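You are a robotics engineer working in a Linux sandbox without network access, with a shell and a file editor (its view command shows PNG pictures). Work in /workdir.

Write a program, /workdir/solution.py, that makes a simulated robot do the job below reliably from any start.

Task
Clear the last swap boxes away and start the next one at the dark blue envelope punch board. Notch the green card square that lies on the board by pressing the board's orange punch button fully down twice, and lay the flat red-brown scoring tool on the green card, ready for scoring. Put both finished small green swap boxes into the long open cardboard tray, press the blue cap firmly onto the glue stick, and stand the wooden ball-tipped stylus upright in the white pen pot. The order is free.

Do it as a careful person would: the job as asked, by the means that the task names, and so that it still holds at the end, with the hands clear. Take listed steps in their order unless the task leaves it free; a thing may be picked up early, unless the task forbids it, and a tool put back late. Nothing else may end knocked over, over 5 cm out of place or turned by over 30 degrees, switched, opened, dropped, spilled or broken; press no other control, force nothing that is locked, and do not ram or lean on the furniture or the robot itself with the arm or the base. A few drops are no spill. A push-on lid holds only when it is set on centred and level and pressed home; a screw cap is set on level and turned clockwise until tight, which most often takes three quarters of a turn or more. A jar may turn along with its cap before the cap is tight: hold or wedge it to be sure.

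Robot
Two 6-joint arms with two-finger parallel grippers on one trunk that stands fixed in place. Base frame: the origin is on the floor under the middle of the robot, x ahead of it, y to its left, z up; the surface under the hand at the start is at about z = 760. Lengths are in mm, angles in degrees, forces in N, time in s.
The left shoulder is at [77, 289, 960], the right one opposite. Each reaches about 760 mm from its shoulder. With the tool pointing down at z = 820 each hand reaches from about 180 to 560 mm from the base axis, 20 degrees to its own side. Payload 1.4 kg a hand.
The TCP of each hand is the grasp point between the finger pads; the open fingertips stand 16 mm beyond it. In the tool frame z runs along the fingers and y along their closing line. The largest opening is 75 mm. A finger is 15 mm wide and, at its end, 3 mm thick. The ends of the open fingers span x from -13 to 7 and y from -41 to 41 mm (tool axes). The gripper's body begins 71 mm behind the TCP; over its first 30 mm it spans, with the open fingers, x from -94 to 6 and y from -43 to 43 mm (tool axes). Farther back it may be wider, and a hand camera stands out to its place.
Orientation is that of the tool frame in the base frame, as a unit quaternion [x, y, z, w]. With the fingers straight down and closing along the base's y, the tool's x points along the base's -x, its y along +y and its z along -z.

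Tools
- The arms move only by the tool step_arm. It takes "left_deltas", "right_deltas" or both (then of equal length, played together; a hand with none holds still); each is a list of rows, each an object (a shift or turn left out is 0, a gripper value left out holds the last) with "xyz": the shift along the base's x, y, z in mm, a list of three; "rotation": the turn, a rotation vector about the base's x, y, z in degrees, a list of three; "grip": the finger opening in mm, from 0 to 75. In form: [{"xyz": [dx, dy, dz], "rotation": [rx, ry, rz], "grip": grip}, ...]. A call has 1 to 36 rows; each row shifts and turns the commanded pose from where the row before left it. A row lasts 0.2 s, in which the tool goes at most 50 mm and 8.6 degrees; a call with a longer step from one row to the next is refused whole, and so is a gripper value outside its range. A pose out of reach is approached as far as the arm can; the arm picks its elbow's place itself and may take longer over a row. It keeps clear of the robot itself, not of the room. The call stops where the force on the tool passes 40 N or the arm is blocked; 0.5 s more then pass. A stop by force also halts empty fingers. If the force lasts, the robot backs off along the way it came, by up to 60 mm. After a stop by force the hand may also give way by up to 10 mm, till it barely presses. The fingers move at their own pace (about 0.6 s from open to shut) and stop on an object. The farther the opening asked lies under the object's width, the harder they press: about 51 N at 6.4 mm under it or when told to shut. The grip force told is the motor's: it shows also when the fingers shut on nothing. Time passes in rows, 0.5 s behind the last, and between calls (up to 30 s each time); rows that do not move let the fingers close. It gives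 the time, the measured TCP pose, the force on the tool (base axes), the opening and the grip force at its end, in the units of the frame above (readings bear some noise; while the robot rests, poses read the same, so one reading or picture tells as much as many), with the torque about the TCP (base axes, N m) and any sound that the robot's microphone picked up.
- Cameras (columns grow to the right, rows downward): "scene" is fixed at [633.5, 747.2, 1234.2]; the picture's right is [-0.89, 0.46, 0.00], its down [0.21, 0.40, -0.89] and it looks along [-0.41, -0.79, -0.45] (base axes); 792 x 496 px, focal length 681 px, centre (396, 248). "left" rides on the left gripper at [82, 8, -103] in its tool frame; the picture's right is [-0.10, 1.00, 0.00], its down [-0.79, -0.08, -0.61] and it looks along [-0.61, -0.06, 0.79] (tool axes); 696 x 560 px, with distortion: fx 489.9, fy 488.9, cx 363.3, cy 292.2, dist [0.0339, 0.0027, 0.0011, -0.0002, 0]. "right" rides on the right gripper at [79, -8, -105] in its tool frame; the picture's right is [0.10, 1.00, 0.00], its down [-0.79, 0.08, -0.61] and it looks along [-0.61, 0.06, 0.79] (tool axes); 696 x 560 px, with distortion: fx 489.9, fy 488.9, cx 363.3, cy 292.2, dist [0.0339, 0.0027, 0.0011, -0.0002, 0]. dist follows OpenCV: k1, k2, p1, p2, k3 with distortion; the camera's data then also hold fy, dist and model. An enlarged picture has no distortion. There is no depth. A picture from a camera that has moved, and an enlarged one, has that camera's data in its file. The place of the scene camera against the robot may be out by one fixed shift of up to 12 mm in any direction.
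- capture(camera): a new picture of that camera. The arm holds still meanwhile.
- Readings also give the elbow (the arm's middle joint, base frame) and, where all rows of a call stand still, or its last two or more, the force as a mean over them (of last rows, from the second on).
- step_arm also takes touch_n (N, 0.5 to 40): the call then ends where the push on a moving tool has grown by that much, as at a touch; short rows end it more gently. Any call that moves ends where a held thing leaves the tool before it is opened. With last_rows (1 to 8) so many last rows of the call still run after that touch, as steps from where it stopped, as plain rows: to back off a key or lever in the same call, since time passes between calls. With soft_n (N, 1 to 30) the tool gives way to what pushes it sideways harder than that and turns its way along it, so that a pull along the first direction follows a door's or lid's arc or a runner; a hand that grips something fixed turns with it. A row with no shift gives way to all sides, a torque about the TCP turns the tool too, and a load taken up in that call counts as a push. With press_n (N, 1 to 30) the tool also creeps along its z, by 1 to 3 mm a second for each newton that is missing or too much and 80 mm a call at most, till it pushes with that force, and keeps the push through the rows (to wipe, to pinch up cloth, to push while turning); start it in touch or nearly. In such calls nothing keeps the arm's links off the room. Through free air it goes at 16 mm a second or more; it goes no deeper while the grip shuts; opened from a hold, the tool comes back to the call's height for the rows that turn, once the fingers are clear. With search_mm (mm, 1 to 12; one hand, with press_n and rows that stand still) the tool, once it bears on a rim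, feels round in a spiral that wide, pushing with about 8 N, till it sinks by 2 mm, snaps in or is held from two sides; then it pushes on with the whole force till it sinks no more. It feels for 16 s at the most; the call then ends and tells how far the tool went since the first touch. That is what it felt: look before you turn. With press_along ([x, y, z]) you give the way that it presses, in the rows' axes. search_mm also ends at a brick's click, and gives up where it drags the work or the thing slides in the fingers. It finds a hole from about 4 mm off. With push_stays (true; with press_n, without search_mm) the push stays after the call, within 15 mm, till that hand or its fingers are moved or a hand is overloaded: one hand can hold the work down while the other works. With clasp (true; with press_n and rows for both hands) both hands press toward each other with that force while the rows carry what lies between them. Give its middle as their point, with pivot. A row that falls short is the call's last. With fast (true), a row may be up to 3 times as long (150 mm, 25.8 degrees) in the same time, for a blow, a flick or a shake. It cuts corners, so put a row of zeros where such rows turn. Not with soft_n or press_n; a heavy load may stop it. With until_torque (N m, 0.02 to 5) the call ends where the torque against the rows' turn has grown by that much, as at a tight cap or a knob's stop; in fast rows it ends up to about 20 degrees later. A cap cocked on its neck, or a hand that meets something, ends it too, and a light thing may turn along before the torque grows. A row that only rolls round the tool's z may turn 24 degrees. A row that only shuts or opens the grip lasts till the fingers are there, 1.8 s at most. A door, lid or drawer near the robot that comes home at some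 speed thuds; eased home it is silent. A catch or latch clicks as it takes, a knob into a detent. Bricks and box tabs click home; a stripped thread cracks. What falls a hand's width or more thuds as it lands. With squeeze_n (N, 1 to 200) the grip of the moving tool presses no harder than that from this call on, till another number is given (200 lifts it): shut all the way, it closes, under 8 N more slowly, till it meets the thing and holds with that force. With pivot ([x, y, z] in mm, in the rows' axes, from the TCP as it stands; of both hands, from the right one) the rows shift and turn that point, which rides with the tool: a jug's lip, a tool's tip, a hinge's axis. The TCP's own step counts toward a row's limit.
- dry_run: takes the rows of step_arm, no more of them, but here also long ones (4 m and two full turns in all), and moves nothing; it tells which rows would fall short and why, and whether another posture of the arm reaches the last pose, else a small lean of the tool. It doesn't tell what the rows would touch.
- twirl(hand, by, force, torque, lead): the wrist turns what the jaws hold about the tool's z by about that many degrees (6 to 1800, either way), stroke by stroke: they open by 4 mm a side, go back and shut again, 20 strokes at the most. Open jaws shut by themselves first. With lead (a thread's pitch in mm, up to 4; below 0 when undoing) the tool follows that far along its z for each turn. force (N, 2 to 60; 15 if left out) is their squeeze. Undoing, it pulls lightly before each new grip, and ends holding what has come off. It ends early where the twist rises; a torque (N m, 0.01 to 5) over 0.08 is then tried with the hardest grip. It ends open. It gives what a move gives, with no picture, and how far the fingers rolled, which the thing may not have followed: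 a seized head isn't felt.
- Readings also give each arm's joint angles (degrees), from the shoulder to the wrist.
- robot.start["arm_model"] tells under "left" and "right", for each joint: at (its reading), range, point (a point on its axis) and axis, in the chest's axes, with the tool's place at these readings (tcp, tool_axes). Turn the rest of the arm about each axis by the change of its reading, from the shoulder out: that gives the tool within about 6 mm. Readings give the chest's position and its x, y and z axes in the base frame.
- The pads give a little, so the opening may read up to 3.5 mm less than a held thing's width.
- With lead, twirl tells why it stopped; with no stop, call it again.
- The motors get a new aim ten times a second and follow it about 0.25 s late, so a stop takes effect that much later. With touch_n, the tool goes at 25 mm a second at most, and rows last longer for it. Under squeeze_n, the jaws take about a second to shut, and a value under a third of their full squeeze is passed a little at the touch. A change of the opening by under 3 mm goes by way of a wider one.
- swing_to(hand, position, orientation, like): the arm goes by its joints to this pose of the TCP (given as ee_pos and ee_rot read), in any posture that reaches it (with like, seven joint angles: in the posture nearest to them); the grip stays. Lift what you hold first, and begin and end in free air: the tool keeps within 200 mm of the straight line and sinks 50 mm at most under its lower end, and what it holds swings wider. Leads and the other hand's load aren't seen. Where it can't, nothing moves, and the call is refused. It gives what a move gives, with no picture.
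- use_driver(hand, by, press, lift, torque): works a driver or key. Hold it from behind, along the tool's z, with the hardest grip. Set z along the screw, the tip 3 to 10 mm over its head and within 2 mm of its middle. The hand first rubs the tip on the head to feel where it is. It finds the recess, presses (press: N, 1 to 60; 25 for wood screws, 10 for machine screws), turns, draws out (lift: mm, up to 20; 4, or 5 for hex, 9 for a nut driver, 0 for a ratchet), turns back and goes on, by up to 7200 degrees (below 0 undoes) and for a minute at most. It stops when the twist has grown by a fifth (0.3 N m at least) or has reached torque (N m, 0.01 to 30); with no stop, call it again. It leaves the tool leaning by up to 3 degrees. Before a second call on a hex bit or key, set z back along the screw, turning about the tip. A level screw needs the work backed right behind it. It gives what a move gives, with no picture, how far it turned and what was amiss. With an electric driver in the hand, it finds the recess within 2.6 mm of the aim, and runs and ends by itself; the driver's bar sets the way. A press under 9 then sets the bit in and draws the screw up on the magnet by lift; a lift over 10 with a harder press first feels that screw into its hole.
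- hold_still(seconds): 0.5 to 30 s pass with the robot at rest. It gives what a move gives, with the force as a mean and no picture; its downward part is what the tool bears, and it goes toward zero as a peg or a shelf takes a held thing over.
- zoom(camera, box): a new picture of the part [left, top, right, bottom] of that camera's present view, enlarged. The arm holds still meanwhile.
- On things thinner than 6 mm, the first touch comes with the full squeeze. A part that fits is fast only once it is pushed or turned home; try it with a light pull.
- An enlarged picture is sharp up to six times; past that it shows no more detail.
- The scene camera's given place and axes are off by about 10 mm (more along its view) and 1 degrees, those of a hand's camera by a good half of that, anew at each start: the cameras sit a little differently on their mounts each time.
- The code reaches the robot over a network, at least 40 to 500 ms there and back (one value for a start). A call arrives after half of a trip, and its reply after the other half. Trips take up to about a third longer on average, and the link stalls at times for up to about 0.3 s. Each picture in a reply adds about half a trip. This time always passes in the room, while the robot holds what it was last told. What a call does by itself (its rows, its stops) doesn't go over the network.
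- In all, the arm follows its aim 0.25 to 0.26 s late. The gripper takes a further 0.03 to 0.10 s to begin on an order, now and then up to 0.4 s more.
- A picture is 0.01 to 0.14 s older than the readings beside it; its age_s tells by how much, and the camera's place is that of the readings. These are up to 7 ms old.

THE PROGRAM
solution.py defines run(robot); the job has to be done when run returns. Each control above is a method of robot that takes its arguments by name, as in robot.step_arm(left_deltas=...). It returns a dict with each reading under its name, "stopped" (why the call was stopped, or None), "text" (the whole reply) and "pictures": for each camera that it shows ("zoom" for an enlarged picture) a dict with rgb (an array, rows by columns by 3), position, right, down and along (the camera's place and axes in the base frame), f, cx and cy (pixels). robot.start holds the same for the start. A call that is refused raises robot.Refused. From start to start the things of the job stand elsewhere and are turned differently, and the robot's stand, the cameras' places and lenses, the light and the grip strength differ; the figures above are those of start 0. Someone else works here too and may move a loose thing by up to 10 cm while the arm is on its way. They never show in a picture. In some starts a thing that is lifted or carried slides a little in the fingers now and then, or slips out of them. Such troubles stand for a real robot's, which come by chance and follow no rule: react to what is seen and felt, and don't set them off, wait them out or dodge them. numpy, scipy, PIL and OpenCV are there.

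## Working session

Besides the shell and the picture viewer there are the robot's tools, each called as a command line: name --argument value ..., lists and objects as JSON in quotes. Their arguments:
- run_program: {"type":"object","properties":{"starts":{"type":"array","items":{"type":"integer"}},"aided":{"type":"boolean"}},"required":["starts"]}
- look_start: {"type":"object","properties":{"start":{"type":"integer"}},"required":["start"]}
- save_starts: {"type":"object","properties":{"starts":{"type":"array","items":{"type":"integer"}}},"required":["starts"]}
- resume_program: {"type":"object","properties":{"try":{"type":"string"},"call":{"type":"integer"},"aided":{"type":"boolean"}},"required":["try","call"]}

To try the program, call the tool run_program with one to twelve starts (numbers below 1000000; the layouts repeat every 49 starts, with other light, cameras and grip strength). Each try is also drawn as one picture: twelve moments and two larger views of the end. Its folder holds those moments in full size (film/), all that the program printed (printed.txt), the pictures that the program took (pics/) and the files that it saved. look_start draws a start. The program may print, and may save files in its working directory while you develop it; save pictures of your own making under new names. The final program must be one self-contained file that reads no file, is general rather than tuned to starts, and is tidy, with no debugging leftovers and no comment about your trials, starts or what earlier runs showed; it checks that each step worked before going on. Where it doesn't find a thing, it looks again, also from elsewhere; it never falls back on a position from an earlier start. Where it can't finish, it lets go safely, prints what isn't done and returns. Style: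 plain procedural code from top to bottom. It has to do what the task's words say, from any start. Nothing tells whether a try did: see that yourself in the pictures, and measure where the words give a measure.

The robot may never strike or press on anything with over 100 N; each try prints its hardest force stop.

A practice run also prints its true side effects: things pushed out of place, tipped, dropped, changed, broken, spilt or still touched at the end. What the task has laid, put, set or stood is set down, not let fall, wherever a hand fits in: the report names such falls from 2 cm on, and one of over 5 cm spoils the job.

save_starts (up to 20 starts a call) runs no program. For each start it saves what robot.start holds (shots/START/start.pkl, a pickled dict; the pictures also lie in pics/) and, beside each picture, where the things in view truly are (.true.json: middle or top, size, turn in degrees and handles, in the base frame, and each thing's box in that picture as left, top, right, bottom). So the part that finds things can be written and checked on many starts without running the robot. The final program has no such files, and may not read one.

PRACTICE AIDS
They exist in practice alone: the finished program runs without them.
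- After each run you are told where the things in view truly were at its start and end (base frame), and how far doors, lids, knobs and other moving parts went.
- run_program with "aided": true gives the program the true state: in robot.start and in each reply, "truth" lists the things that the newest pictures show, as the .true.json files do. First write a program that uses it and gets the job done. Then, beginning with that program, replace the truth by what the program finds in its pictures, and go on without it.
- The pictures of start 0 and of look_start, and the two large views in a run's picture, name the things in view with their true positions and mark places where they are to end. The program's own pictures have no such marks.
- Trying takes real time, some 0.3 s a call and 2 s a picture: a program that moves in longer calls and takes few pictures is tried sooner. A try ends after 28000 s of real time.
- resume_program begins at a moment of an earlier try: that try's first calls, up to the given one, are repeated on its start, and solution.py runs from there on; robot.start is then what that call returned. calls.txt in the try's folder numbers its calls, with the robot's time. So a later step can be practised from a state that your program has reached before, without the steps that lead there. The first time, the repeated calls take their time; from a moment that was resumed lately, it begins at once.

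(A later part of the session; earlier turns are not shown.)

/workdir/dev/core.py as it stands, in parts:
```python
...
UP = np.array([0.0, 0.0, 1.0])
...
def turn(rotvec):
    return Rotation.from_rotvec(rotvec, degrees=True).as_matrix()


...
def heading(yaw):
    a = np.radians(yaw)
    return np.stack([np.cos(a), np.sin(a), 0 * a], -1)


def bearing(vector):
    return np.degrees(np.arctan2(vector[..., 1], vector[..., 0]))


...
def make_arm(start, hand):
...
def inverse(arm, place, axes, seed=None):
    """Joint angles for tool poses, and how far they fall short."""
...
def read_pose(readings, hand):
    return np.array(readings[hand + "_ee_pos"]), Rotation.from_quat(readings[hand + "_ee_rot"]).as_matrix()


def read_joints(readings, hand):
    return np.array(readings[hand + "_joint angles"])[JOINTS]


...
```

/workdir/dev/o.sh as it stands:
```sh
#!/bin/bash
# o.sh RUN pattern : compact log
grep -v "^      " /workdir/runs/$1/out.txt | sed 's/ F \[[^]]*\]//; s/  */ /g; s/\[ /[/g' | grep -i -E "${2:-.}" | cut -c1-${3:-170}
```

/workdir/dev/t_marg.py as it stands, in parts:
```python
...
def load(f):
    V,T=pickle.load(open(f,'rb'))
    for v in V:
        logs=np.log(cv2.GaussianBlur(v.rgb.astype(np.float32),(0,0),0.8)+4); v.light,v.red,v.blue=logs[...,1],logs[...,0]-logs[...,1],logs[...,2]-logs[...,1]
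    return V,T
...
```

run_program --starts '[0,4,6,7,10,13,15,18]'

```text
start 0: the program ran to its end; ended at 530 s after 304 calls; force stops 0; side effects: none; picture: runs/047_start0/film.png
truly, at the start (base frame, mm): orange punch button middle [399.0, 0.0, 787.0], slid to -0.0 (shut 0.0, open 8.0); swap box middle [549.0, 165.0, 773.0], turned -90.0 degrees; cardboard tray top [340.0, 325.0, 764.0], turned 2.0 degrees; swap box middle [549.0, 75.0, 773.0], turned -90.0 degrees; glue stick middle [549.0, -35.0, 804.0], turned -90.0 degrees; scoring tool middle [320.0, -229.0, 763.0], turned 64.0 degrees; card square middle [335.0, 0.0, 768.0]; ball stylus middle [353.0, -328.0, 764.0], turned 165.0 degrees; pen pot top [440.0, -195.0, 764.0], turned -90.0 degrees; pen pot middle [440.0, -195.0, 809.0], turned -90.0 degrees; envelope punch board middle [341.0, -1.0, 771.0], turned -90.0 degrees; glue stick cap middle [550.0, -120.0, 778.0], turned -90.0 degrees; circle punch lever middle [547.0, -326.0, 802.0], turned to -0.0 degrees (shut 0.0, open 7.0); cardboard tray middle [340.0, 325.0, 774.0], turned 2.0 degrees; circle punch middle [554.0, -325.0, 775.0], turned -86.0 degrees; heart punch lever middle [554.0, -434.0, 803.0], turned to -0.0 degrees (shut 0.0, open 7.0)
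truly, at the end (base frame, mm): orange punch button middle [400.0, 0.0, 787.0], slid to -0.0 (shut 0.0, open 8.0); swap box middle [381.0, 324.0, 773.0], turned -178.0 degrees; cardboard tray top [340.0, 325.0, 764.0], turned 2.0 degrees; swap box middle [305.0, 305.0, 773.0], turned -47.0 degrees; glue stick middle [549.0, -35.0, 804.0], turned -89.0 degrees; scoring tool middle [332.0, -10.0, 771.0], turned 69.0 degrees; card square middle [336.0, -11.0, 768.0]; ball stylus middle [458.0, -185.0, 815.0], turned -142.0 degrees; pen pot top [442.0, -194.0, 764.0], turned -90.0 degrees; pen pot middle [442.0, -194.0, 809.0], turned -90.0 degrees; cardboard tray middle [340.0, 325.0, 774.0], turned 2.0 degrees; circle punch lever middle [547.0, -326.0, 802.0], turned to -0.0 degrees (shut 0.0, open 7.0); envelope punch board middle [341.0, -1.0, 771.0], turned -90.0 degrees; circle punch middle [554.0, -325.0, 775.0], turned -86.0 degrees; glue stick cap middle [549.0, -35.0, 838.0], turned -49.0 degrees; card square middle [554.0, 336.0, 763.0]
truly, parts that move: orange punch button slides from 0 (shut) to 8 (open) mm: -0 at the start, -0 to 8 on the way, -0 at the end; circle punch lever turns from 0 (shut) to 7 (open) degrees: -0 at the start, -0 to -0 on the way, -0 at the end; heart punch lever turns from 0 (shut) to 7 (open) degrees: -0 at the start, -0 to -0 on the way, -0 at the end; flower embosser lever turns from 0 (shut) to 7 (open) degrees: -0 at the start, -0 to -0 on the way, -0 at the end; kitchen scale tare button slides from 0 (shut) to 2 (open) mm: -0 at the start, -0 to -0 on the way, -0 at the end
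cal [334.1   1.2  -0.3 104.4] 0.6346815012529738 [9, 9]
cal [334.1   1.3  -0.3 104.5] 0.6383270195232139 [9, 9]

start 4: the program ran to its end; ended at 688 s after 337 calls; force stops 1, the hardest at 40 N; side effects: none; picture: runs/047_start4/film.png
truly, at the start (base frame, mm): orange punch button middle [449.0, 100.0, 787.0], slid to -0.0 (shut 0.0, open 8.0); swap box middle [599.0, 265.0, 773.0], turned -90.0 degrees; cardboard tray top [348.0, 472.0, 764.0], turned 6.0 degrees; swap box middle [599.0, 175.0, 773.0], turned -90.0 degrees; glue stick middle [599.0, 65.0, 804.0], turned -90.0 degrees; scoring tool middle [371.0, -116.0, 763.0], turned -80.0 degrees; card square middle [385.0, 100.0, 768.0]; ball stylus middle [455.0, -231.0, 764.0], turned -143.0 degrees; pen pot top [490.0, -116.0, 764.0], turned -97.0 degrees; envelope punch board middle [391.0, 99.0, 771.0], turned -90.0 degrees; pen pot middle [490.0, -116.0, 809.0], turned -97.0 degrees; glue stick cap middle [600.0, -20.0, 778.0], turned -90.0 degrees; cardboard tray middle [348.0, 472.0, 774.0], turned 6.0 degrees; circle punch lever middle [597.0, -226.0, 802.0], turned to -0.0 degrees (shut 0.0, open 7.0); circle punch middle [603.0, -225.0, 775.0], turned -86.0 degrees; heart punch lever middle [604.0, -335.0, 803.0], turned to -0.0 degrees (shut 0.0, open 7.0)
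truly, at the end (base frame, mm): orange punch button middle [450.0, 100.0, 787.0], slid to -0.0 (shut 0.0, open 8.0); swap box middle [390.0, 481.0, 773.0], turned -63.0 degrees; cardboard tray top [347.0, 477.0, 764.0], turned 6.0 degrees; swap box middle [306.0, 468.0, 773.0], turned -43.0 degrees; glue stick middle [599.0, 65.0, 804.0], turned -90.0 degrees; scoring tool middle [379.0, 102.0, 771.0], turned -63.0 degrees; card square middle [385.0, 100.0, 768.0]; ball stylus middle [515.0, -136.0, 818.0], turned 135.0 degrees; pen pot top [493.0, -119.0, 764.0], turned -97.0 degrees; envelope punch board middle [391.0, 99.0, 771.0], turned -90.0 degrees; pen pot middle [493.0, -119.0, 809.0], turned -97.0 degrees; cardboard tray middle [347.0, 477.0, 774.0], turned 6.0 degrees; circle punch lever middle [597.0, -226.0, 802.0], turned to -0.0 degrees (shut 0.0, open 7.0); heart punch lever middle [604.0, -335.0, 803.0], turned to -0.0 degrees (shut 0.0, open 7.0); glue stick cap middle [599.0, 65.0, 838.0], turned -93.0 degrees; circle punch middle [603.0, -225.0, 775.0], turned -86.0 degrees
truly, parts that move: orange punch button slides from 0 (shut) to 8 (open) mm: -0 at the start, -0 to 8 on the way, -0 at the end; circle punch lever turns from 0 (shut) to 7 (open) degrees: -0 at the start, -0 to -0 on the way, -0 at the end; heart punch lever turns from 0 (shut) to 7 (open) degrees: -0 at the start, -0 to -0 on the way, -0 at the end; flower embosser lever turns from 0 (shut) to 7 (open) degrees: -0 at the start, -0 to -0 on the way, -0 at the end; kitchen scale tare button slides from 0 (shut) to 2 (open) mm: -0 at the start, -0 to -0 on the way, -0 at the end
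cal [386.1 101.    0.2 104.4] 0.8284502358621282 [9, 9]
cal [386.1 101.    0.2 104.4] 0.8316997671023636 [9, 9]

start 6: the program ran to its end; ended at 2062 s after 956 calls; force stops 1, the hardest at 40 N; side effects: glue stick tipped; glue stick on the floor; glue stick cap on the floor; pen pot was pushed out of place; glue stick was pushed out of place; picture: runs/047_start6/film.png
truly, at the start (base frame, mm): orange punch button middle [449.0, 50.0, 787.0], slid to -0.0 (shut 0.0, open 8.0); swap box middle [599.0, 215.0, 773.0], turned -90.0 degrees; cardboard tray top [309.0, 314.0, 764.0], turned -95.0 degrees; swap box middle [599.0, 125.0, 773.0], turned -90.0 degrees; glue stick middle [599.0, 15.0, 804.0], turned -90.0 degrees; scoring tool middle [336.0, -235.0, 763.0], turned 160.0 degrees; card square middle [385.0, 50.0, 768.0]; ball stylus middle [475.0, -377.0, 764.0], turned -94.0 degrees; pen pot top [490.0, -145.0, 764.0], turned -90.0 degrees; cardboard tray middle [309.0, 314.0, 774.0], turned -95.0 degrees; pen pot middle [490.0, -145.0, 809.0], turned -90.0 degrees; envelope punch board middle [391.0, 49.0, 771.0], turned -90.0 degrees; card square middle [604.0, 386.0, 763.0]; circle punch lever middle [597.0, -276.0, 802.0], turned to -0.0 degrees (shut 0.0, open 7.0); glue stick cap middle [600.0, -70.0, 778.0], turned -90.0 degrees; kitchen scale middle [650.0, 690.0, 769.0], turned -86.0 degrees
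truly, at the end (base frame, mm): orange punch button middle [449.0, 50.0, 787.0], slid to -0.0 (shut 0.0, open 8.0); swap box middle [315.0, 357.0, 773.0], turned -55.0 degrees; swap box middle [308.0, 267.0, 773.0], turned -135.0 degrees; glue stick middle [196.0, -532.0, 12.0], turned 39.0 degrees; scoring tool middle [379.0, 45.0, 771.0], turned -59.0 degrees; card square middle [380.0, 46.0, 768.0]; ball stylus middle [464.0, -122.0, 817.0], turned -167.0 degrees; pen pot top [440.0, -128.0, 764.0], turned -76.0 degrees; cardboard tray middle [310.0, 314.0, 774.0], turned -95.0 degrees; pen pot middle [440.0, -128.0, 809.0], turned -76.0 degrees; envelope punch board middle [391.0, 49.0, 771.0], turned -90.0 degrees; circle punch lever middle [597.0, -276.0, 802.0], turned to -0.0 degrees (shut 0.0, open 7.0); circle punch middle [603.0, -275.0, 775.0], turned -86.0 degrees; heart punch lever middle [604.0, -385.0, 803.0], turned to -0.0 degrees (shut 0.0, open 7.0); card square middle [604.0, 386.0, 763.0]; heart punch middle [608.0, -385.0, 775.0], turned -95.0 degrees
truly, parts that move: orange punch button slides from 0 (shut) to 8 (open) mm: -0 at the start, -0 to 8 on the way, -0 at the end; circle punch lever turns from 0 (shut) to 7 (open) degrees: -0 at the start, -0 to -0 on the way, -0 at the end; heart punch lever turns from 0 (shut) to 7 (open) degrees: -0 at the start, -0 to -0 on the way, -0 at the end; flower embosser lever turns from 0 (shut) to 7 (open) degrees: -0 at the start, -0 to -0 on the way, -0 at the end; kitchen scale tare button slides from 0 (shut) to 2 (open) mm: -0 at the start, -0 to -0 on the way, -0 at the end; green ink pad lid turns from 0 (shut) to 180 (open) degrees: -0 at the start, -0 to -0 on the way, -0 at the end
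cal [385.3  49.9   0.  104.5] 0.5157819778669649 [9, 9]
cal [385.4  49.9   0.  104.5] 0.5202438289123424 [9, 9]
fit cap: stopped in row 6 (right hand): the arm was blocked; the commanded pose is now the measured one
fit cap: the hand has no room at the stick
fit cap: the hand has no room at the stick
fit cap: the hand has no room at the stick
fit cap: the hand has no room at the stick
recover: the arm fell short of its aim
recover: the arm fell short of its aim
recover: the arm fell short of its aim
locate: the cap cannot be found
Not done: the cap is not on the glue stick

start 7: the program ran to its end; ended at 624 s after 354 calls; force stops 1, the hardest at 40 N; side effects: none; picture: runs/047_start7/film.png
truly, at the start (base frame, mm): orange punch button middle [449.0, 50.0, 787.0], slid to -0.0 (shut 0.0, open 8.0); swap box middle [599.0, 215.0, 773.0], turned -90.0 degrees; cardboard tray top [364.0, 412.0, 764.0], turned -128.0 degrees; swap box middle [599.0, 125.0, 773.0], turned -90.0 degrees; glue stick middle [599.0, 15.0, 804.0], turned -90.0 degrees; scoring tool middle [318.0, -228.0, 763.0], turned -126.0 degrees; card square middle [385.0, 50.0, 768.0]; ball stylus middle [448.0, -280.0, 764.0], turned 35.0 degrees; pen pot top [466.0, -171.0, 764.0], turned 8.0 degrees; envelope punch board middle [391.0, 49.0, 771.0], turned -90.0 degrees; pen pot middle [466.0, -171.0, 809.0], turned 8.0 degrees; cardboard tray middle [364.0, 412.0, 774.0], turned -128.0 degrees; card square middle [604.0, 386.0, 763.0]; glue stick cap middle [600.0, -70.0, 778.0], turned -90.0 degrees; craft mat middle [681.0, 365.0, 761.0], turned -86.0 degrees; grid paper pad middle [699.0, 35.0, 762.0], turned -86.0 degrees
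truly, at the end (base frame, mm): orange punch button middle [450.0, 50.0, 787.0], slid to -0.0 (shut 0.0, open 8.0); swap box middle [393.0, 448.0, 773.0], turned -67.0 degrees; cardboard tray top [365.0, 412.0, 764.0], turned -128.0 degrees; swap box middle [337.0, 376.0, 773.0], turned -67.0 degrees; glue stick middle [597.0, 14.0, 804.0], turned -90.0 degrees; scoring tool middle [385.0, 47.0, 771.0], turned -69.0 degrees; card square middle [388.0, 48.0, 768.0]; ball stylus middle [484.0, -196.0, 818.0], turned 141.0 degrees; pen pot top [468.0, -174.0, 764.0], turned 8.0 degrees; pen pot middle [468.0, -174.0, 809.0], turned 8.0 degrees; cardboard tray middle [365.0, 412.0, 774.0], turned -128.0 degrees; envelope punch board middle [391.0, 49.0, 771.0], turned -90.0 degrees; circle punch lever middle [597.0, -276.0, 802.0], turned to -0.0 degrees (shut 0.0, open 7.0); circle punch middle [603.0, -275.0, 775.0], turned -86.0 degrees; heart punch lever middle [604.0, -385.0, 803.0], turned to -0.0 degrees (shut 0.0, open 7.0); glue stick cap middle [597.0, 14.0, 838.0], turned -60.0 degrees
truly, parts that move: orange punch button slides from 0 (shut) to 8 (open) mm: -0 at the start, -0 to 8 on the way, -0 at the end; circle punch lever turns from 0 (shut) to 7 (open) degrees: -0 at the start, -0 to -0 on the way, -0 at the end; heart punch lever turns from 0 (shut) to 7 (open) degrees: -0 at the start, -0 to -0 on the way, -0 at the end; flower embosser lever turns from 0 (shut) to 7 (open) degrees: -0 at the start, -0 to -0 on the way, -0 at the end; kitchen scale tare button slides from 0 (shut) to 2 (open) mm: -0 at the start, -0 to -0 on the way, -0 at the end
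cal [386.5  50.5   0.1 104.6] 0.8815578245236634 [9, 9]
cal [386.6  50.4   0.  104.6] 0.8804923249367521 [9, 9]

start 10: the program ran to its end; ended at 521 s after 266 calls; force stops 0; side effects: none; picture: runs/047_start10/film.png
truly, at the start (base frame, mm): orange punch button middle [399.0, 50.0, 787.0], slid to -0.0 (shut 0.0, open 8.0); swap box middle [549.0, 215.0, 773.0], turned -90.0 degrees; cardboard tray top [310.0, 357.0, 764.0], turned -21.0 degrees; swap box middle [549.0, 125.0, 773.0], turned -90.0 degrees; glue stick middle [549.0, 15.0, 804.0], turned -90.0 degrees; scoring tool middle [263.0, -245.0, 763.0], turned -81.0 degrees; card square middle [335.0, 50.0, 768.0]; ball stylus middle [316.0, -237.0, 764.0], turned 89.0 degrees; pen pot top [440.0, -145.0, 764.0], turned -90.0 degrees; envelope punch board middle [341.0, 49.0, 771.0], turned -90.0 degrees; cardboard tray middle [310.0, 357.0, 774.0], turned -21.0 degrees; pen pot middle [440.0, -145.0, 809.0], turned -90.0 degrees; glue stick cap middle [550.0, -70.0, 778.0], turned -90.0 degrees; card square middle [554.0, 386.0, 763.0]; circle punch lever middle [547.0, -276.0, 802.0], turned to -0.0 degrees (shut 0.0, open 7.0); grid paper pad middle [649.0, 35.0, 762.0], turned -86.0 degrees
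truly, at the end (base frame, mm): orange punch button middle [400.0, 50.0, 787.0], slid to -0.0 (shut 0.0, open 8.0); swap box middle [350.0, 340.0, 773.0], turned -81.0 degrees; swap box middle [267.0, 373.0, 773.0], turned -161.0 degrees; glue stick middle [549.0, 15.0, 804.0], turned -90.0 degrees; scoring tool middle [331.0, 51.0, 771.0], turned 59.0 degrees; card square middle [335.0, 50.0, 768.0]; ball stylus middle [465.0, -131.0, 817.0], turned -143.0 degrees; pen pot top [443.0, -142.0, 764.0], turned -88.0 degrees; pen pot middle [443.0, -142.0, 809.0], turned -88.0 degrees; cardboard tray middle [310.0, 357.0, 774.0], turned -21.0 degrees; envelope punch board middle [341.0, 49.0, 771.0], turned -90.0 degrees; circle punch lever middle [547.0, -276.0, 802.0], turned to -0.0 degrees (shut 0.0, open 7.0); circle punch middle [554.0, -275.0, 775.0], turned -86.0 degrees; heart punch lever middle [554.0, -384.0, 803.0], turned to -0.0 degrees (shut 0.0, open 7.0); glue stick cap middle [549.0, 15.0, 838.0], turned -89.0 degrees; card square middle [554.0, 386.0, 763.0]
truly, parts that move: orange punch button slides from 0 (shut) to 8 (open) mm: -0 at the start, -0 to 8 on the way, -0 at the end; circle punch lever turns from 0 (shut) to 7 (open) degrees: -0 at the start, -0 to -0 on the way, -0 at the end; heart punch lever turns from 0 (shut) to 7 (open) degrees: -0 at the start, -0 to -0 on the way, -0 at the end; flower embosser lever turns from 0 (shut) to 7 (open) degrees: -0 at the start, -0 to -0 on the way, -0 at the end; kitchen scale tare button slides from 0 (shut) to 2 (open) mm: -0 at the start, -0 to -0 on the way, -0 at the end; green ink pad lid turns from 0 (shut) to 180 (open) degrees: -0 at the start, -0 to -0 on the way, -0 at the end
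cal [333.6  51.7   0.  104.2] 0.5575374143094886 [9, 9]
cal [333.6  51.8  -0.  104.2] 0.5555496051676129 [9, 9]

start 13: the program ran to its end; ended at 636 s after 362 calls; force stops 0; side effects: none; picture: runs/047_start13/film.png
truly, at the start (base frame, mm): orange punch button middle [399.0, 50.0, 787.0], slid to -0.0 (shut 0.0, open 8.0); swap box middle [549.0, 215.0, 773.0], turned -90.0 degrees; cardboard tray top [323.0, 321.0, 764.0], turned -135.0 degrees; swap box middle [549.0, 125.0, 773.0], turned -90.0 degrees; glue stick middle [549.0, 15.0, 804.0], turned -90.0 degrees; scoring tool middle [280.0, -180.0, 763.0], turned -130.0 degrees; card square middle [335.0, 50.0, 768.0]; ball stylus middle [317.0, -267.0, 764.0], turned 21.0 degrees; pen pot top [391.0, -156.0, 764.0], turned -158.0 degrees; pen pot middle [391.0, -156.0, 809.0], turned -158.0 degrees; cardboard tray middle [323.0, 321.0, 774.0], turned -135.0 degrees; envelope punch board middle [341.0, 49.0, 771.0], turned -90.0 degrees; glue stick cap middle [550.0, -70.0, 778.0], turned -90.0 degrees; circle punch lever middle [547.0, -276.0, 802.0], turned to -0.0 degrees (shut 0.0, open 7.0); card square middle [554.0, 386.0, 763.0]; circle punch middle [553.0, -275.0, 775.0], turned -86.0 degrees
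truly, at the end (base frame, mm): orange punch button middle [400.0, 50.0, 787.0], slid to -0.0 (shut 0.0, open 8.0); swap box middle [356.0, 352.0, 773.0], turned -74.0 degrees; cardboard tray top [323.0, 321.0, 764.0], turned -135.0 degrees; swap box middle [292.0, 289.0, 773.0], turned -45.0 degrees; glue stick middle [551.0, 14.0, 804.0], turned -90.0 degrees; scoring tool middle [329.0, 48.0, 771.0], turned -61.0 degrees; card square middle [335.0, 50.0, 768.0]; ball stylus middle [405.0, -182.0, 817.0], turned 137.0 degrees; pen pot top [394.0, -161.0, 764.0], turned -158.0 degrees; pen pot middle [394.0, -161.0, 809.0], turned -158.0 degrees; cardboard tray middle [323.0, 321.0, 774.0], turned -135.0 degrees; envelope punch board middle [341.0, 49.0, 771.0], turned -90.0 degrees; circle punch lever middle [547.0, -276.0, 802.0], turned to -0.0 degrees (shut 0.0, open 7.0); circle punch middle [553.0, -275.0, 775.0], turned -86.0 degrees; heart punch lever middle [554.0, -385.0, 803.0], turned to -0.0 degrees (shut 0.0, open 7.0); glue stick cap middle [551.0, 14.0, 838.0], turned -89.0 degrees
truly, parts that move: orange punch button slides from 0 (shut) to 8 (open) mm: -0 at the start, -0 to 8 on the way, -0 at the end; circle punch lever turns from 0 (shut) to 7 (open) degrees: -0 at the start, -0 to -0 on the way, -0 at the end; heart punch lever turns from 0 (shut) to 7 (open) degrees: -0 at the start, -0 to -0 on the way, -0 at the end; flower embosser lever turns from 0 (shut) to 7 (open) degrees: -0 at the start, -0 to -0 on the way, -0 at the end; kitchen scale tare button slides from 0 (shut) to 2 (open) mm: -0 at the start, -0 to -0 on the way, -0 at the end; green ink pad lid turns from 0 (shut) to 180 (open) degrees: -0 at the start, -0 to -0 on the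 way, -0 at the end
cal [334.5  50.7  -0.1 104.5] 0.6753888279696713 [9, 8]
cal [334.7  50.8  -0.1 104.6] 0.6575650688830299 [9, 9]

start 15: the program ran to its end; ended at 2979 s after 1514 calls; force stops 1, the hardest at 40 N; side effects: glue stick was pushed out of place; picture: runs/047_start15/film.png
truly, at the start (base frame, mm): orange punch button middle [449.0, 50.0, 787.0], slid to -0.0 (shut 0.0, open 8.0); swap box middle [599.0, 215.0, 773.0], turned -90.0 degrees; cardboard tray top [397.0, 434.0, 764.0], turned 147.0 degrees; swap box middle [599.0, 125.0, 773.0], turned -90.0 degrees; glue stick middle [599.0, 15.0, 804.0], turned -90.0 degrees; scoring tool middle [360.0, -186.0, 763.0], turned 58.0 degrees; card square middle [385.0, 50.0, 768.0]; ball stylus middle [458.0, -300.0, 764.0], turned 13.0 degrees; pen pot top [490.0, -145.0, 764.0], turned -90.0 degrees; envelope punch board middle [391.0, 49.0, 771.0], turned -90.0 degrees; pen pot middle [490.0, -145.0, 809.0], turned -90.0 degrees; glue stick cap middle [600.0, -70.0, 778.0], turned -90.0 degrees; circle punch lever middle [597.0, -276.0, 802.0], turned to -0.0 degrees (shut 0.0, open 7.0); cardboard tray middle [397.0, 434.0, 774.0], turned 147.0 degrees; circle punch middle [603.0, -275.0, 775.0], turned -86.0 degrees; grid paper pad middle [699.0, 35.0, 762.0], turned -86.0 degrees
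truly, at the end (base frame, mm): orange punch button middle [450.0, 50.0, 787.0], slid to -0.0 (shut 0.0, open 8.0); swap box middle [436.0, 412.0, 773.0], turned -73.0 degrees; cardboard tray top [398.0, 434.0, 764.0], turned 147.0 degrees; swap box middle [361.0, 461.0, 773.0], turned -93.0 degrees; glue stick middle [637.0, -51.0, 804.0], turned -135.0 degrees; scoring tool middle [393.0, -134.0, 763.0], turned 60.0 degrees; card square middle [385.0, 50.0, 768.0]; ball stylus middle [473.0, -151.0, 817.0], turned 138.0 degrees; pen pot top [453.0, -134.0, 764.0], turned -71.0 degrees; pen pot middle [453.0, -134.0, 809.0], turned -71.0 degrees; envelope punch board middle [391.0, 49.0, 771.0], turned -90.0 degrees; cardboard tray middle [398.0, 434.0, 774.0], turned 147.0 degrees; circle punch lever middle [597.0, -276.0, 802.0], turned to -0.0 degrees (shut 0.0, open 7.0); circle punch middle [603.0, -275.0, 775.0], turned -86.0 degrees; heart punch lever middle [604.0, -385.0, 803.0], turned to -0.0 degrees (shut 0.0, open 7.0); card square middle [604.0, 386.0, 763.0]
truly, parts that move: orange punch button slides from 0 (shut) to 8 (open) mm: -0 at the start, -0 to 8 on the way, -0 at the end; circle punch lever turns from 0 (shut) to 7 (open) degrees: -0 at the start, -0 to -0 on the way, -0 at the end; kitchen scale tare button slides from 0 (shut) to 2 (open) mm: -0 at the start, -0 to -0 on the way, -0 at the end; heart punch lever turns from 0 (shut) to 7 (open) degrees: -0 at the start, -0 to -0 on the way, -0 at the end; flower embosser lever turns from 0 (shut) to 7 (open) degrees: -0 at the start, -0 to -0 on the way, -0 at the end; green ink pad lid turns from 0 (shut) to 180 (open) degrees: -0 at the start, -0 to -0 on the way, -0 at the end
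cal [386.3  52.4   0.1 104.6] 0.7253651708431321 [9, 9]
cal [386.4  52.4   0.1 104.6] 0.7246905155269815 [9, 9]
fit cap: the cap does not go over the stick's neck
fit cap: the cap does not go over the stick's neck
fit cap: stopped in row 6 (right hand): the arm was blocked; the commanded pose is now the measured one
fit cap: the stick cannot be found
recover: the arm fell short of its aim
recover: the arm fell short of its aim
fit cap: the stick cannot be found
move thing: stopped in row 1 (right hand): the held thing left the tool; the commanded pose is now the measured one
move thing: no hand has room for the tool
move thing: no hand has room for the tool
move thing: no hand has room for the tool
move thing: no hand has room for the tool
fit cap: the stick cannot be found
fit cap: the stick cannot be found
fit cap: the stick cannot be found
recover: the arm fell short of its aim
recover: the arm fell short of its aim
recover: the arm fell short of its aim
locate: the cap cannot be found
move thing: no hand has room for the tool
move thing: no hand has room for the tool
move thing: no hand has room for the tool
move thing: no hand has room for the tool
move thing: no hand has room for the tool
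Not done: the cap is not on the glue stick
Not done: the scoring tool is not on the card

start 18: the program ran to its end; ended at 600 s after 274 calls; force stops 1, the hardest at 40 N; side effects: none; picture: runs/047_start18/film.png
truly, at the start (base frame, mm): orange punch button middle [399.0, 100.0, 787.0], slid to -0.0 (shut 0.0, open 8.0); swap box middle [549.0, 265.0, 773.0], turned -90.0 degrees; swap box middle [549.0, 175.0, 773.0], turned -90.0 degrees; glue stick middle [549.0, 65.0, 804.0], turned -90.0 degrees; scoring tool middle [289.0, -134.0, 763.0], turned 22.0 degrees; card square middle [335.0, 100.0, 768.0]; ball stylus middle [278.0, -209.0, 764.0], turned -28.0 degrees; pen pot top [440.0, -95.0, 764.0], turned -90.0 degrees; pen pot middle [440.0, -95.0, 809.0], turned -90.0 degrees; envelope punch board middle [341.0, 99.0, 771.0], turned -90.0 degrees; cardboard tray middle [294.0, 383.0, 774.0], turned -156.0 degrees; circle punch lever middle [547.0, -226.0, 802.0], turned to -0.0 degrees (shut 0.0, open 7.0); glue stick cap middle [550.0, -20.0, 778.0], turned -90.0 degrees; circle punch middle [553.0, -225.0, 775.0], turned -86.0 degrees; heart punch lever middle [554.0, -335.0, 803.0], turned to -0.0 degrees (shut 0.0, open 7.0); grid paper pad middle [649.0, 85.0, 762.0], turned -86.0 degrees
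truly, at the end (base frame, mm): orange punch button middle [400.0, 100.0, 787.0], slid to -0.0 (shut 0.0, open 8.0); swap box middle [331.0, 397.0, 773.0], turned -65.0 degrees; swap box middle [252.0, 361.0, 773.0], turned -35.0 degrees; glue stick middle [549.0, 64.0, 804.0], turned -90.0 degrees; scoring tool middle [329.0, 101.0, 771.0], turned 58.0 degrees; card square middle [330.0, 103.0, 768.0]; ball stylus middle [458.0, -82.0, 816.0], turned 34.0 degrees; pen pot top [440.0, -95.0, 764.0], turned -90.0 degrees; envelope punch board middle [341.0, 99.0, 771.0], turned -90.0 degrees; cardboard tray middle [296.0, 384.0, 774.0], turned -156.0 degrees; pen pot middle [440.0, -95.0, 809.0], turned -90.0 degrees; circle punch lever middle [547.0, -226.0, 802.0], turned to -0.0 degrees (shut 0.0, open 7.0); heart punch lever middle [554.0, -335.0, 803.0], turned to -0.0 degrees (shut 0.0, open 7.0); glue stick cap middle [549.0, 64.0, 838.0], turned -81.0 degrees; circle punch middle [553.0, -225.0, 775.0], turned -86.0 degrees; heart punch middle [558.0, -335.0, 775.0], turned -95.0 degrees
truly, parts that move: orange punch button slides from 0 (shut) to 8 (open) mm: -0 at the start, -0 to 8 on the way, -0 at the end; circle punch lever turns from 0 (shut) to 7 (open) degrees: -0 at the start, -0 to -0 on the way, -0 at the end; heart punch lever turns from 0 (shut) to 7 (open) degrees: -0 at the start, -0 to -0 on the way, -0 at the end; flower embosser lever turns from 0 (shut) to 7 (open) degrees: -0 at the start, -0 to -0 on the way, -0 at the end; kitchen scale tare button slides from 0 (shut) to 2 (open) mm: -0 at the start, -0 to -0 on the way, -0 at the end; green ink pad lid turns from 0 (shut) to 180 (open) degrees: -0 at the start, -0 to -0 on the way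, -0 at the end
cal [340.6 103.3   0.1 104.3] 3.6847046594221213 [9, 8]
cal [340.7 103.3   0.1 104.3] 3.584903777336557 [9, 9]
```

```bash
cd /workdir; dev/o.sh 047_start6 "." 175 | awk '$1>=255' | head -42; grep -A10 survey runs/047_start6/out.txt | head -11 | cut -c1-60
```

```text
263 l at second box -1.7047444305001136 [592.1 125.4 784.2] o 70.0 
266 l shut second box [0. 6. 21.9 270. 28. 0. 0. 70. -0. ] [591.7 125.3 782.1] o 52.6 
272 l sighted tray [312. 315. 760.] [1. 1. 0.] 0 0.55 [283. 316.1 1004.1] o 52.6 
286 l down 0.15887171457575278 [0. 6.7 18.1 270. 28. 0. 0. 70. 0. ] [302.9 273. 782.3] o 52.6 
287 l eased [303.3 273.1 783. ] o 52.6 
294 l sighted second box [309.1 268.2 764. ] [1. 0. -1.] 1 0.63 [258. 277.5 997.6] o 74.9 
304 r sighted cap [599.5 -73.5 764. ] [-1.5 -2. 0. ] 0 0.59 [553.9 -63.6 851.4] o 41.0 
316 r at cap 1.474629718338747 [593.5 -73.3 792.6] o 41.0 
319 r shut cap [-6.3 1.1 27.1 350. 45. 0. 0. 41.5 0. ] [593.5 -72.8 791.4] o 24.7 
324 r sighted stick [601. 13.5 764. ] [-1. -0.5 0. ] 0 0.63 [497. -52. 980.4] o 24.7 
332 l side 0.8702626940323813 320.0 [0.6 -0.7 -0.5] [501.1 127.7 967.3] o 74.9 
332 l sighted stick [598. 16.5 764. ] [-3. 3. 0.] 0 0.79 [501.1 127.7 967.3] o 74.9 
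334 r cap in hand [14.2 -0.6 24.6] [15.3 0. 23.6] cap [603.8 14.8 866.9] stick [600.2 13.8 764. ] [597. 11.4 894.2] o 24.7 
340 r aim [-0.7 0.2 24. ] [592.7 10.6 875.4] o 24.7 
342 r peck [0.8 1. 15.1] [594.2 11.3 866.6] o 24.7 
343 r peck [2.9 2.3 15.4] [596.3 12.6 866.8] o 24.7 
347 r cap in hand [14. -0.8 24.8] [15.3 0. 23.6] cap [600.7 13.8 860.9] stick [600.6 13.7 764. ] [593.6 10.6 888.3] o 24.7 
354 r aim [-0.2 -0.3 24.1] [593.4 10.2 875.5] o 24.7 
356 r peck [-0.4 0.7 17.1] [593.1 11.3 868.6] o 24.7 
357 r peck [0.6 0.1 15. ] [594.1 10.7 866.5] o 24.7 
360 r cap in hand [14.3 -0.6 24.5] [15.3 0. 23.6] cap [600. 14.6 863.7] stick [599.6 14.8 764. ] [593.4 11.4 891.1] o 24.7 
367 r aim [0.8 -0.3 22.7] [593.7 11.3 874.1] o 24.7 
369 r peck [3.8 1.9 15.7] [596.7 13.5 867.1] o 24.7 
373 r cap in hand [14. -0.2 24.8] [15.3 0. 23.6] cap [600. 15.8 865. ] stick [600.6 14. 764. ] [593.2 12. 892.5] o 24.7 
382 r aim [0.8 -0.2 21.4] [594.7 10.1 872.9] o 24.7 
384 r peck [1.9 1.2 15.5] [595.8 11.5 866.9] o 24.7 
385 r peck [4. 1.8 15.7] [597.9 12.1 867.2] o 24.7 
389 r cap in hand [13.8 -0.2 25. ] [15.3 0. 23.6] cap [600.5 11.6 860.4] stick [600.8 14.6 764. ] [593.7 8. 887.9] o 24.7 
393 r aim [-0.5 -0.1 22.2] [593.5 10.9 873.6] o 24.7 
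395 r peck [3.1 2.3 20.3] [597.1 13.2 871.8] o 24.7 
398 r cap in hand [14. -0.9 24.8] [15.3 0. 23.6] cap [601.1 14. 861.9] stick [601.3 14.1 764. ] [594. 11. 889.3] o 24.7 
406 r aim [-0.1 0.3 22.9] [594. 11.5 874.4] o 24.7 
408 r peck [1.7 0.9 19.6] [595.8 12. 871.1] o 24.7 
409 r peck [1.3 0.8 15.4] [595.4 12. 866.9] o 24.7 
413 r cap in hand [13.7 -0.7 25.1] [15.3 0. 23.6] cap [600.3 14.3 859.6] stick [601.2 14.6 764. ] [593. 11. 887.1] o 24.7 
421 r aim [0.6 0.5 24.1] [594.5 11.7 875.6] o 24.7 
423 r peck [0.5 0.2 14.6] [594.3 11.4 866.1] o 24.7 
424 r peck [1.1 -0.3 11.6] [595. 10.9 863.1] o 24.7 
428 r press 4 [-1.2 -0.7 -0. ] [592.7 10.5 851.4] o 24.7 
431 r press 8 [-2.4 -1.1 -1.5] [591.5 10.1 849.9] o 24.7 
433 r TROUBLE fit_cap ['cap'] stopped in row 6 (right hand): the arm was blocked; the commanded pose is now the measured one [595. 11.2 852.6] o 24.7 stopped in row 6 (right h
447 r down 56.899391583759325 [-5.8 1. 27.5 350. 45. 0. 0. 41.5 0. ] [607.1 -70.8 848.3] o 24.7 
131 l survey 
      card [385.5  49.5 768.7] 0 0.82 
      button [449.   47.5 768.7] 0 0.54 
      tray [311. 314. 760.] 85 0.82 
      pot [ 490.5 -146.5  760. ] 0 0.35 
      stick [602.  14. 764.] 0 0.61 
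      cap [601.  -71.5 764. ] 0 0.51 
      first box [600. 216. 764.] 90 0.57 
      second box [600.  125.5 764. ] 90 0.52 
      tool [ 336.5 -237.5  760. ] 159 0.87 
      stylus [ 476.5 -381.5  760. ] 266 0.85 173 [363.3 386.
```

```bash
cd /workdir && dev/o.sh 047_start15 "." 175 | awk '$1>=255' | head -50; cat dev/show.py
```

```text
257 l sighted tray [394.5 427. 760. ] [-2. -11. 0.] -0 0.56 [320.3 300.8 1050.7] o 52.8 
270 l down 0.9684598068159858 [0. 7.4 18.5 270. 28. 0. 0. 70. 0. ] [353.2 463.8 783.5] o 52.8 
271 l eased [353.2 464.5 784.3] o 52.8 
277 l sighted second box [361.6 465.7 764. ] [1. 1.5 -1.8] -1 0.62 [315.1 443. 997.5] o 75.0 
286 r sighted cap [599. -71.5 764. ] [-4. -3. 0.] 0 0.68 [555.9 -60.5 851.4] o 40.9 
299 r at cap -0.03280657317679925 [593.5 -70.6 791.1] o 40.9 
301 r shut cap [-6.3 1.1 27.1 350. 45. 0. 0. 41.5 0. ] [593. -71.2 788.7] o 24.4 
305 r sighted stick [601. 15. 764.] [-2. -2. 0.] 0 0.70 [497.3 -49.7 977.3] o 24.4 
314 l side 0.8699542779935813 320.0 [0.6 -0.7 -0.5] [501.6 130.2 966.8] o 75.0 
314 l sighted stick [599.5 20. 764. ] [-1.5 5. 0. ] 0 0.81 [501.6 130.2 966.8] o 75.0 
316 r cap in hand [9.9 0.2 25.1] [13.5 0. 21.5] cap [606.5 18.6 864.7] stick [602.8 15.8 764. ] [597.1 12.9 889.4] o 24.4 
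320 r aim [-0.5 1.2 24.1] [593. 11.3 872.9] o 24.4 
322 r peck [0.7 1.4 17.4] [594.1 11.5 866.1] o 24.4 
323 r peck [2.6 2.8 15.7] [596. 12.8 864.4] o 24.4 
326 r cap in hand [10. 0.1 25. ] [13.5 0. 21.5] cap [603.4 13.9 863.9] stick [602.8 16.1 764. ] [594.1 8.5 888.6] o 24.4 
334 r aim [-1. -0.2 23.9] [592.5 10.5 872.7] o 24.4 
335 r peck [2.7 2. 15.6] [596.2 12.7 864.3] o 24.4 
339 r cap in hand [9.8 -1. 25.2] [13.5 0. 21.5] cap [602.9 16.5 862.9] stick [603.4 15.8 764. ] [593. 11.8 887.7] o 24.4 
346 r aim [0.6 0.1 23.7] [594.1 11.2 872.4] o 24.4 
348 r peck [2.5 1.2 15.7] [596. 12.3 864.4] o 24.4 
349 r peck [4.6 2.5 16.1] [598.1 13.6 864.9] o 24.4 
352 r cap in hand [9.8 -0.3 25.2] [13.5 0. 21.5] cap [602.5 16.3 863.5] stick [602.8 17.3 764. ] [592.9 11.1 888.3] o 24.4 
360 r aim [0. -0.4 22.8] [593.2 11.7 871.6] o 24.4 
361 r peck [2.6 1.4 15.5] [595.8 13.4 864.2] o 24.4 
363 r peck [5.1 2.4 15.8] [598.3 14.4 864.5] o 24.4 
366 r cap in hand [9.8 -0.1 25.2] [13.5 0. 21.5] cap [602.7 18.4 864.1] stick [604. 16.4 764. ] [593.1 12.9 888.8] o 24.4 
374 r aim [1.2 -1.2 24.4] [595.7 9.5 873.2] o 24.4 
376 r peck [1.8 0.1 15.5] [596.3 10.8 864.2] o 24.4 
378 r peck [4. 0.7 15.7] [598.5 11.5 864.4] o 24.4 
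381 r cap in hand [9.5 0.1 25.5] [13.5 0. 21.5] cap [604.3 16.7 863.2] stick [604.4 16.8 764. ] [594.6 11. 888. ] o 24.4 
389 r aim [-0.2 -0.1 22.4] [594.5 11. 871.1] o 24.4 
391 r peck [1.7 1. 15.6] [596.3 12.1 864.3] o 24.4 
392 r peck [4. 2.3 15.8] [598.7 13.4 864.6] o 24.4 
396 r cap in hand [9.4 0. 25.6] [13.5 0. 21.5] cap [606. 16.7 862.9] stick [604.8 16.8 764. ] [595.8 10.9 887.6] o 24.4 
403 r aim [0.4 0.4 24.4] [595.1 11.4 873.1] o 24.4 
404 r peck [1.2 0.8 15.3] [595.9 11.8 864.1] o 24.4 
406 r peck [3.7 2.4 16. ] [598.3 13.4 864.8] o 24.4 
409 r cap in hand [9.3 0.1 25.6] [13.5 0. 21.5] cap [603.8 17.2 861.2] stick [604.7 17.3 764. ] [594. 11.3 886. ] o 24.4 
416 r aim [-1.1 -0. 20.9] [593.8 11.5 869.6] o 24.4 
418 r peck [0.4 0.9 18.5] [595.3 12.4 867.2] o 24.4 
419 r peck [2.1 0.8 15.6] [597. 12.3 864.4] o 24.4 
422 r cap in hand [9.3 -0.1 25.7] [13.5 0. 21.5] cap [603.8 17.3 858.9] stick [605.1 17.1 764. ] [593.9 11.5 883.7] o 24.4 
429 r aim [-0.1 -0.7 23.8] [595.1 10.7 872.5] o 24.4 
430 r peck [1.7 -0. 17.8] [596.8 11.3 866.6] o 24.4 
432 r peck [3.8 1.3 15.9] [599. 12.6 864.7] o 24.4 
435 r cap in hand [9.2 -0.1 25.9] [13.5 0. 21.5] cap [606.2 16.8 863.5] stick [605.1 17.4 764. ] [595.8 10.8 888.2] o 24.4 
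442 r aim [-0.3 0.2 21.2] [594.4 11.7 869.9] o 24.4 
444 r peck [2.2 1.4 15.7] [596.9 12.8 864.4] o 24.4 
445 r peck [4.2 2.3 15.7] [598.9 13.8 864.5] o 24.4 
448 r cap in hand [9.5 0.1 25.5] [13.5 0. 21.5] cap [602.8 16.4 857.9] stick [605.3 17.4 764. ] [593.1 10.7 882.7] o 24.4 
import sys,pickle,glob,numpy as np
np.set_printoptions(precision=1,suppress=True,linewidth=200)
run=sys.argv[1]; h=sys.argv[2]; a,b=float(sys.argv[3]),float(sys.argv[4])
L=pickle.load(open(glob.glob(f'/workdir/runs/{run}*/log.pkl')[0],'rb'))
t=0
for i,(n,k,r) in enumerate(L):
    t=r.get('time',t)
    if not a<=t<=b: continue
    if 'time' not in r: print(i,n,k); continue
    rows=k.get(h+'_deltas',[])
    print(i,'%.0f'%t,len(rows),np.sum([x.get('xyz',[0,0,0]) for x in rows],0),np.array(r[h+'_ee_pos']),np.array(r[h+'_joint angles']),np.array(r[h+'_wrist_force']),r[h+'_opening'],(r['stopped'] or '')[:80],*[l[:250] for l in r['text'].split('\n') if not l.startswith(('left_','right_','left j','right j','chest','time','stop'))])
```

```bash
cd /workdir && cat > dev/t_peck.py <<'EOF'
import sys; sys.path.insert(0,'/workdir/dev')
from steps import *
import pickle
np.set_printoptions(precision=2,suppress=True,linewidth=200)
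run,h,a,b=sys.argv[1],sys.argv[2],float(sys.argv[3]),float(sys.argv[4])
class U(pickle.Unpickler): pass
L=pickle.load(open(f'/workdir/runs/{run}/log.pkl','rb')); arm=make_arm(L[0][2],h); last=None; p0=None
for i,(n,k,r) in enumerate(L):
    if 'time' not in r or n!='step_arm': continue
    p,R=read_pose(r,h); q=inverse(arm,p,R,read_joints(r,h))[0]
    if a<=r['time']<=b and h+'_deltas' in k:
        rows=k[h+'_deltas']; d=np.sum([x.get('xyz',[0,0,0]) for x in rows],0); w=np.sum([x.get('rotation',[0,0,0]) for x in rows],0)
        dq=inverse(arm,last[0]+d,turn(w)@last[1],last[2])[0]-last[2]
        rad=heading(bearing(p-arm.points[0])); M=np.array([rad,np.cross(UP,rad),UP]); p0=p if p0 is None else p0
        print(i,'%.0f'%r['time'],len(rows),'cmd',(M@d).round(1),dq[:4],'got',(q-last[2])[:4],'at',(M@(p-p0)).round(1),'Fz',r[h+'_wrist_force'][2], q.round(0) if len(rows)>7 else '')
    last=(p,R,q)
EOF
ls -la runs/047_start15/log.pkl runs/047_start6/log.pkl; (ulimit -v 3400000; timeout 300 python dev/t_peck.py 047_start6 right 333 372)
```

```text
-rw-r--r-- 1 agent agent 567819084 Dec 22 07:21 runs/047_start15/log.pkl
-rw-r--r-- 1 agent agent 384201113 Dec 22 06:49 runs/047_start6/log.pkl
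167 334 5 cmd [ -1.3  -0.5 -13.4] [ 0.08  0.29  2.38 -2.39] got [ 0.1   0.25  1.63 -2.36] at [0. 0. 0.] Fz 1.4 
170 336 2 cmd [-2.5  0.7 -4. ] [ 0.07 -0.63  2.06 -1.44] got [ 0.08 -0.    2.15 -1.35] at [ -4.    0.7 -11.4] Fz 0.4 
171 338 2 cmd [ 0.3  0.2 -4. ] [ 0.03  0.26  0.44 -0.7 ] got [-0.01  0.    0.04 -0.56] at [ -2.2   0.6 -10.3] Fz 1.6 
172 339 2 cmd [-1.   0.3 -4. ] [ 0.03 -0.11  1.12 -1.01] got [ 0.12  0.04  1.21 -1.08] at [ -3.5   1.5 -16.3] Fz 1.6 
173 340 2 cmd [-0.1 -0.3 -3.6] [-0.03  0.17  0.52 -0.68] got [ 0.01  0.06  0.44 -0.39] at [ -4.1   1.7 -18.9] Fz 1.1 
174 342 6 cmd [ -0.   0. -13.] [-0.    0.74  1.64 -2.38] got [ 0.01  0.44  1.59 -2.67] at [ -2.4   1.6 -27.7] Fz 2.0 
175 343 3 cmd [-0.  0. -4.] [ 0.    0.25  0.47 -0.72] got [-0.02  0.15  0.04 -0.84] at [  0.1   1.7 -27.4] Fz 2.4 
176 345 5 cmd [ 3.3 -1.7 58.6] [-0.13 -2.38 -8.32  9.42] got [-0.1  -0.94 -5.92  7.8 ] at [-1.1  0.4  3.5] Fz -2.9 
177 347 4 cmd [ -2.2  -1.1 -16.2] [-0.1   0.52  2.4  -2.32] got [-0.04 -0.07  2.14 -1.78] at [-3.4 -0.  -6. ] Fz 0.1 
180 349 2 cmd [-0.1 -0.  -4. ] [-0.    0.15  0.64 -0.79] got [ 0.01  0.07  0.2  -0.31] at [-3.2  0.1 -7.3] Fz 0.2 
181 350 2 cmd [-0.2 -0.1 -4. ] [-0.01  0.12  0.7  -0.82] got [-0.05  0.09  0.59 -0.68] at [ -3.3  -0.4 -10.6] Fz 0.1 
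182 351 2 cmd [-0.1 -0.5 -4. ] [-0.05  0.17  0.61 -0.78] got [-0.02 -0.08  0.86 -1.03] at [ -3.3  -0.4 -13.1] Fz 1.0 
183 352 2 cmd [-0.1 -0.5 -4. ] [-0.05  0.16  0.62 -0.78] got [-0.02 -0.02  0.58 -0.8 ] at [ -2.9  -0.8 -14.8] Fz 1.1 
184 354 2 cmd [-0.4 -0.2 -4. ] [-0.02  0.1   0.74 -0.84] got [-0.05 -0.03  0.98 -0.95] at [ -3.7  -1.2 -18.8] Fz 0.7 
185 356 6 cmd [ -0.    0.  -13.1] [ 0.    0.77  1.61 -2.38] got [ 0.11  0.13  1.6  -2.15] at [ -3.4  -0.1 -25.7] Fz 1.1 
186 357 3 cmd [-0.  0. -4.] [ 0.    0.25  0.47 -0.72] got [-0.09  0.12  0.4  -0.73] at [ -2.8  -1.1 -27.8] Fz 1.4 
187 359 5 cmd [ 1.7 -0.2 49.3] [ 0.01 -1.52 -8.57 10.12] got [-0.08 -0.56 -6.38  8.38] at [-4.3 -1.9  0.8] Fz -2.0 
188 360 4 cmd [ -2.8  -0.2 -23.5] [-0.02  1.38  2.14 -2.21] got [ 0.08  0.16  0.81 -1.32] at [-3.1 -1.4 -3.2] Fz 0.5 
191 362 2 cmd [-0.2  0.3 -4. ] [ 0.03  0.1   0.73 -0.83] got [-0.    0.07  0.53 -0.4 ] at [-4.  -1.3 -6.6] Fz 2.3 
192 364 3 cmd [ 0.4  3.3 -4. ] [ 0.36  0.28  0.4  -0.69] got [ 0.18  0.    0.85 -0.88] at [ -4.4   0.7 -10.3] Fz 1.5 
193 365 2 cmd [ 0.7  1.1 -4. ] [ 0.12  0.4   0.19 -0.59] got [ 0.03  0.28  0.3  -0.73] at [ -3.5   0.9 -13.5] Fz 0.6 
194 366 2 cmd [ 0.1  1.1 -4. ] [ 0.11  0.22  0.51 -0.74] got [ 0.08  0.17  0.38 -0.64] at [ -3.1   1.6 -16.3] Fz 1.6 
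195 367 2 cmd [-0.2  0.6 -3.6] [ 0.06  0.13  0.59 -0.72] got [ 0.02  0.27  0.41 -0.67] at [ -2.9   1.8 -20.2] Fz 1.8 
196 369 5 cmd [ -0.    0.  -11.7] [ 0.    0.67  1.46 -2.13] got [ 0.09  0.71  0.79 -2.38] at [  0.9   2.3 -27.1] Fz 2.3 
197 371 5 cmd [ 1.8 -0.6 58.3] [-0.25 -2.91 -7.18  8.67] got [-0.14 -1.49 -5.23  7.94] at [-3.2  1.5  4.6] Fz -2.4 
```

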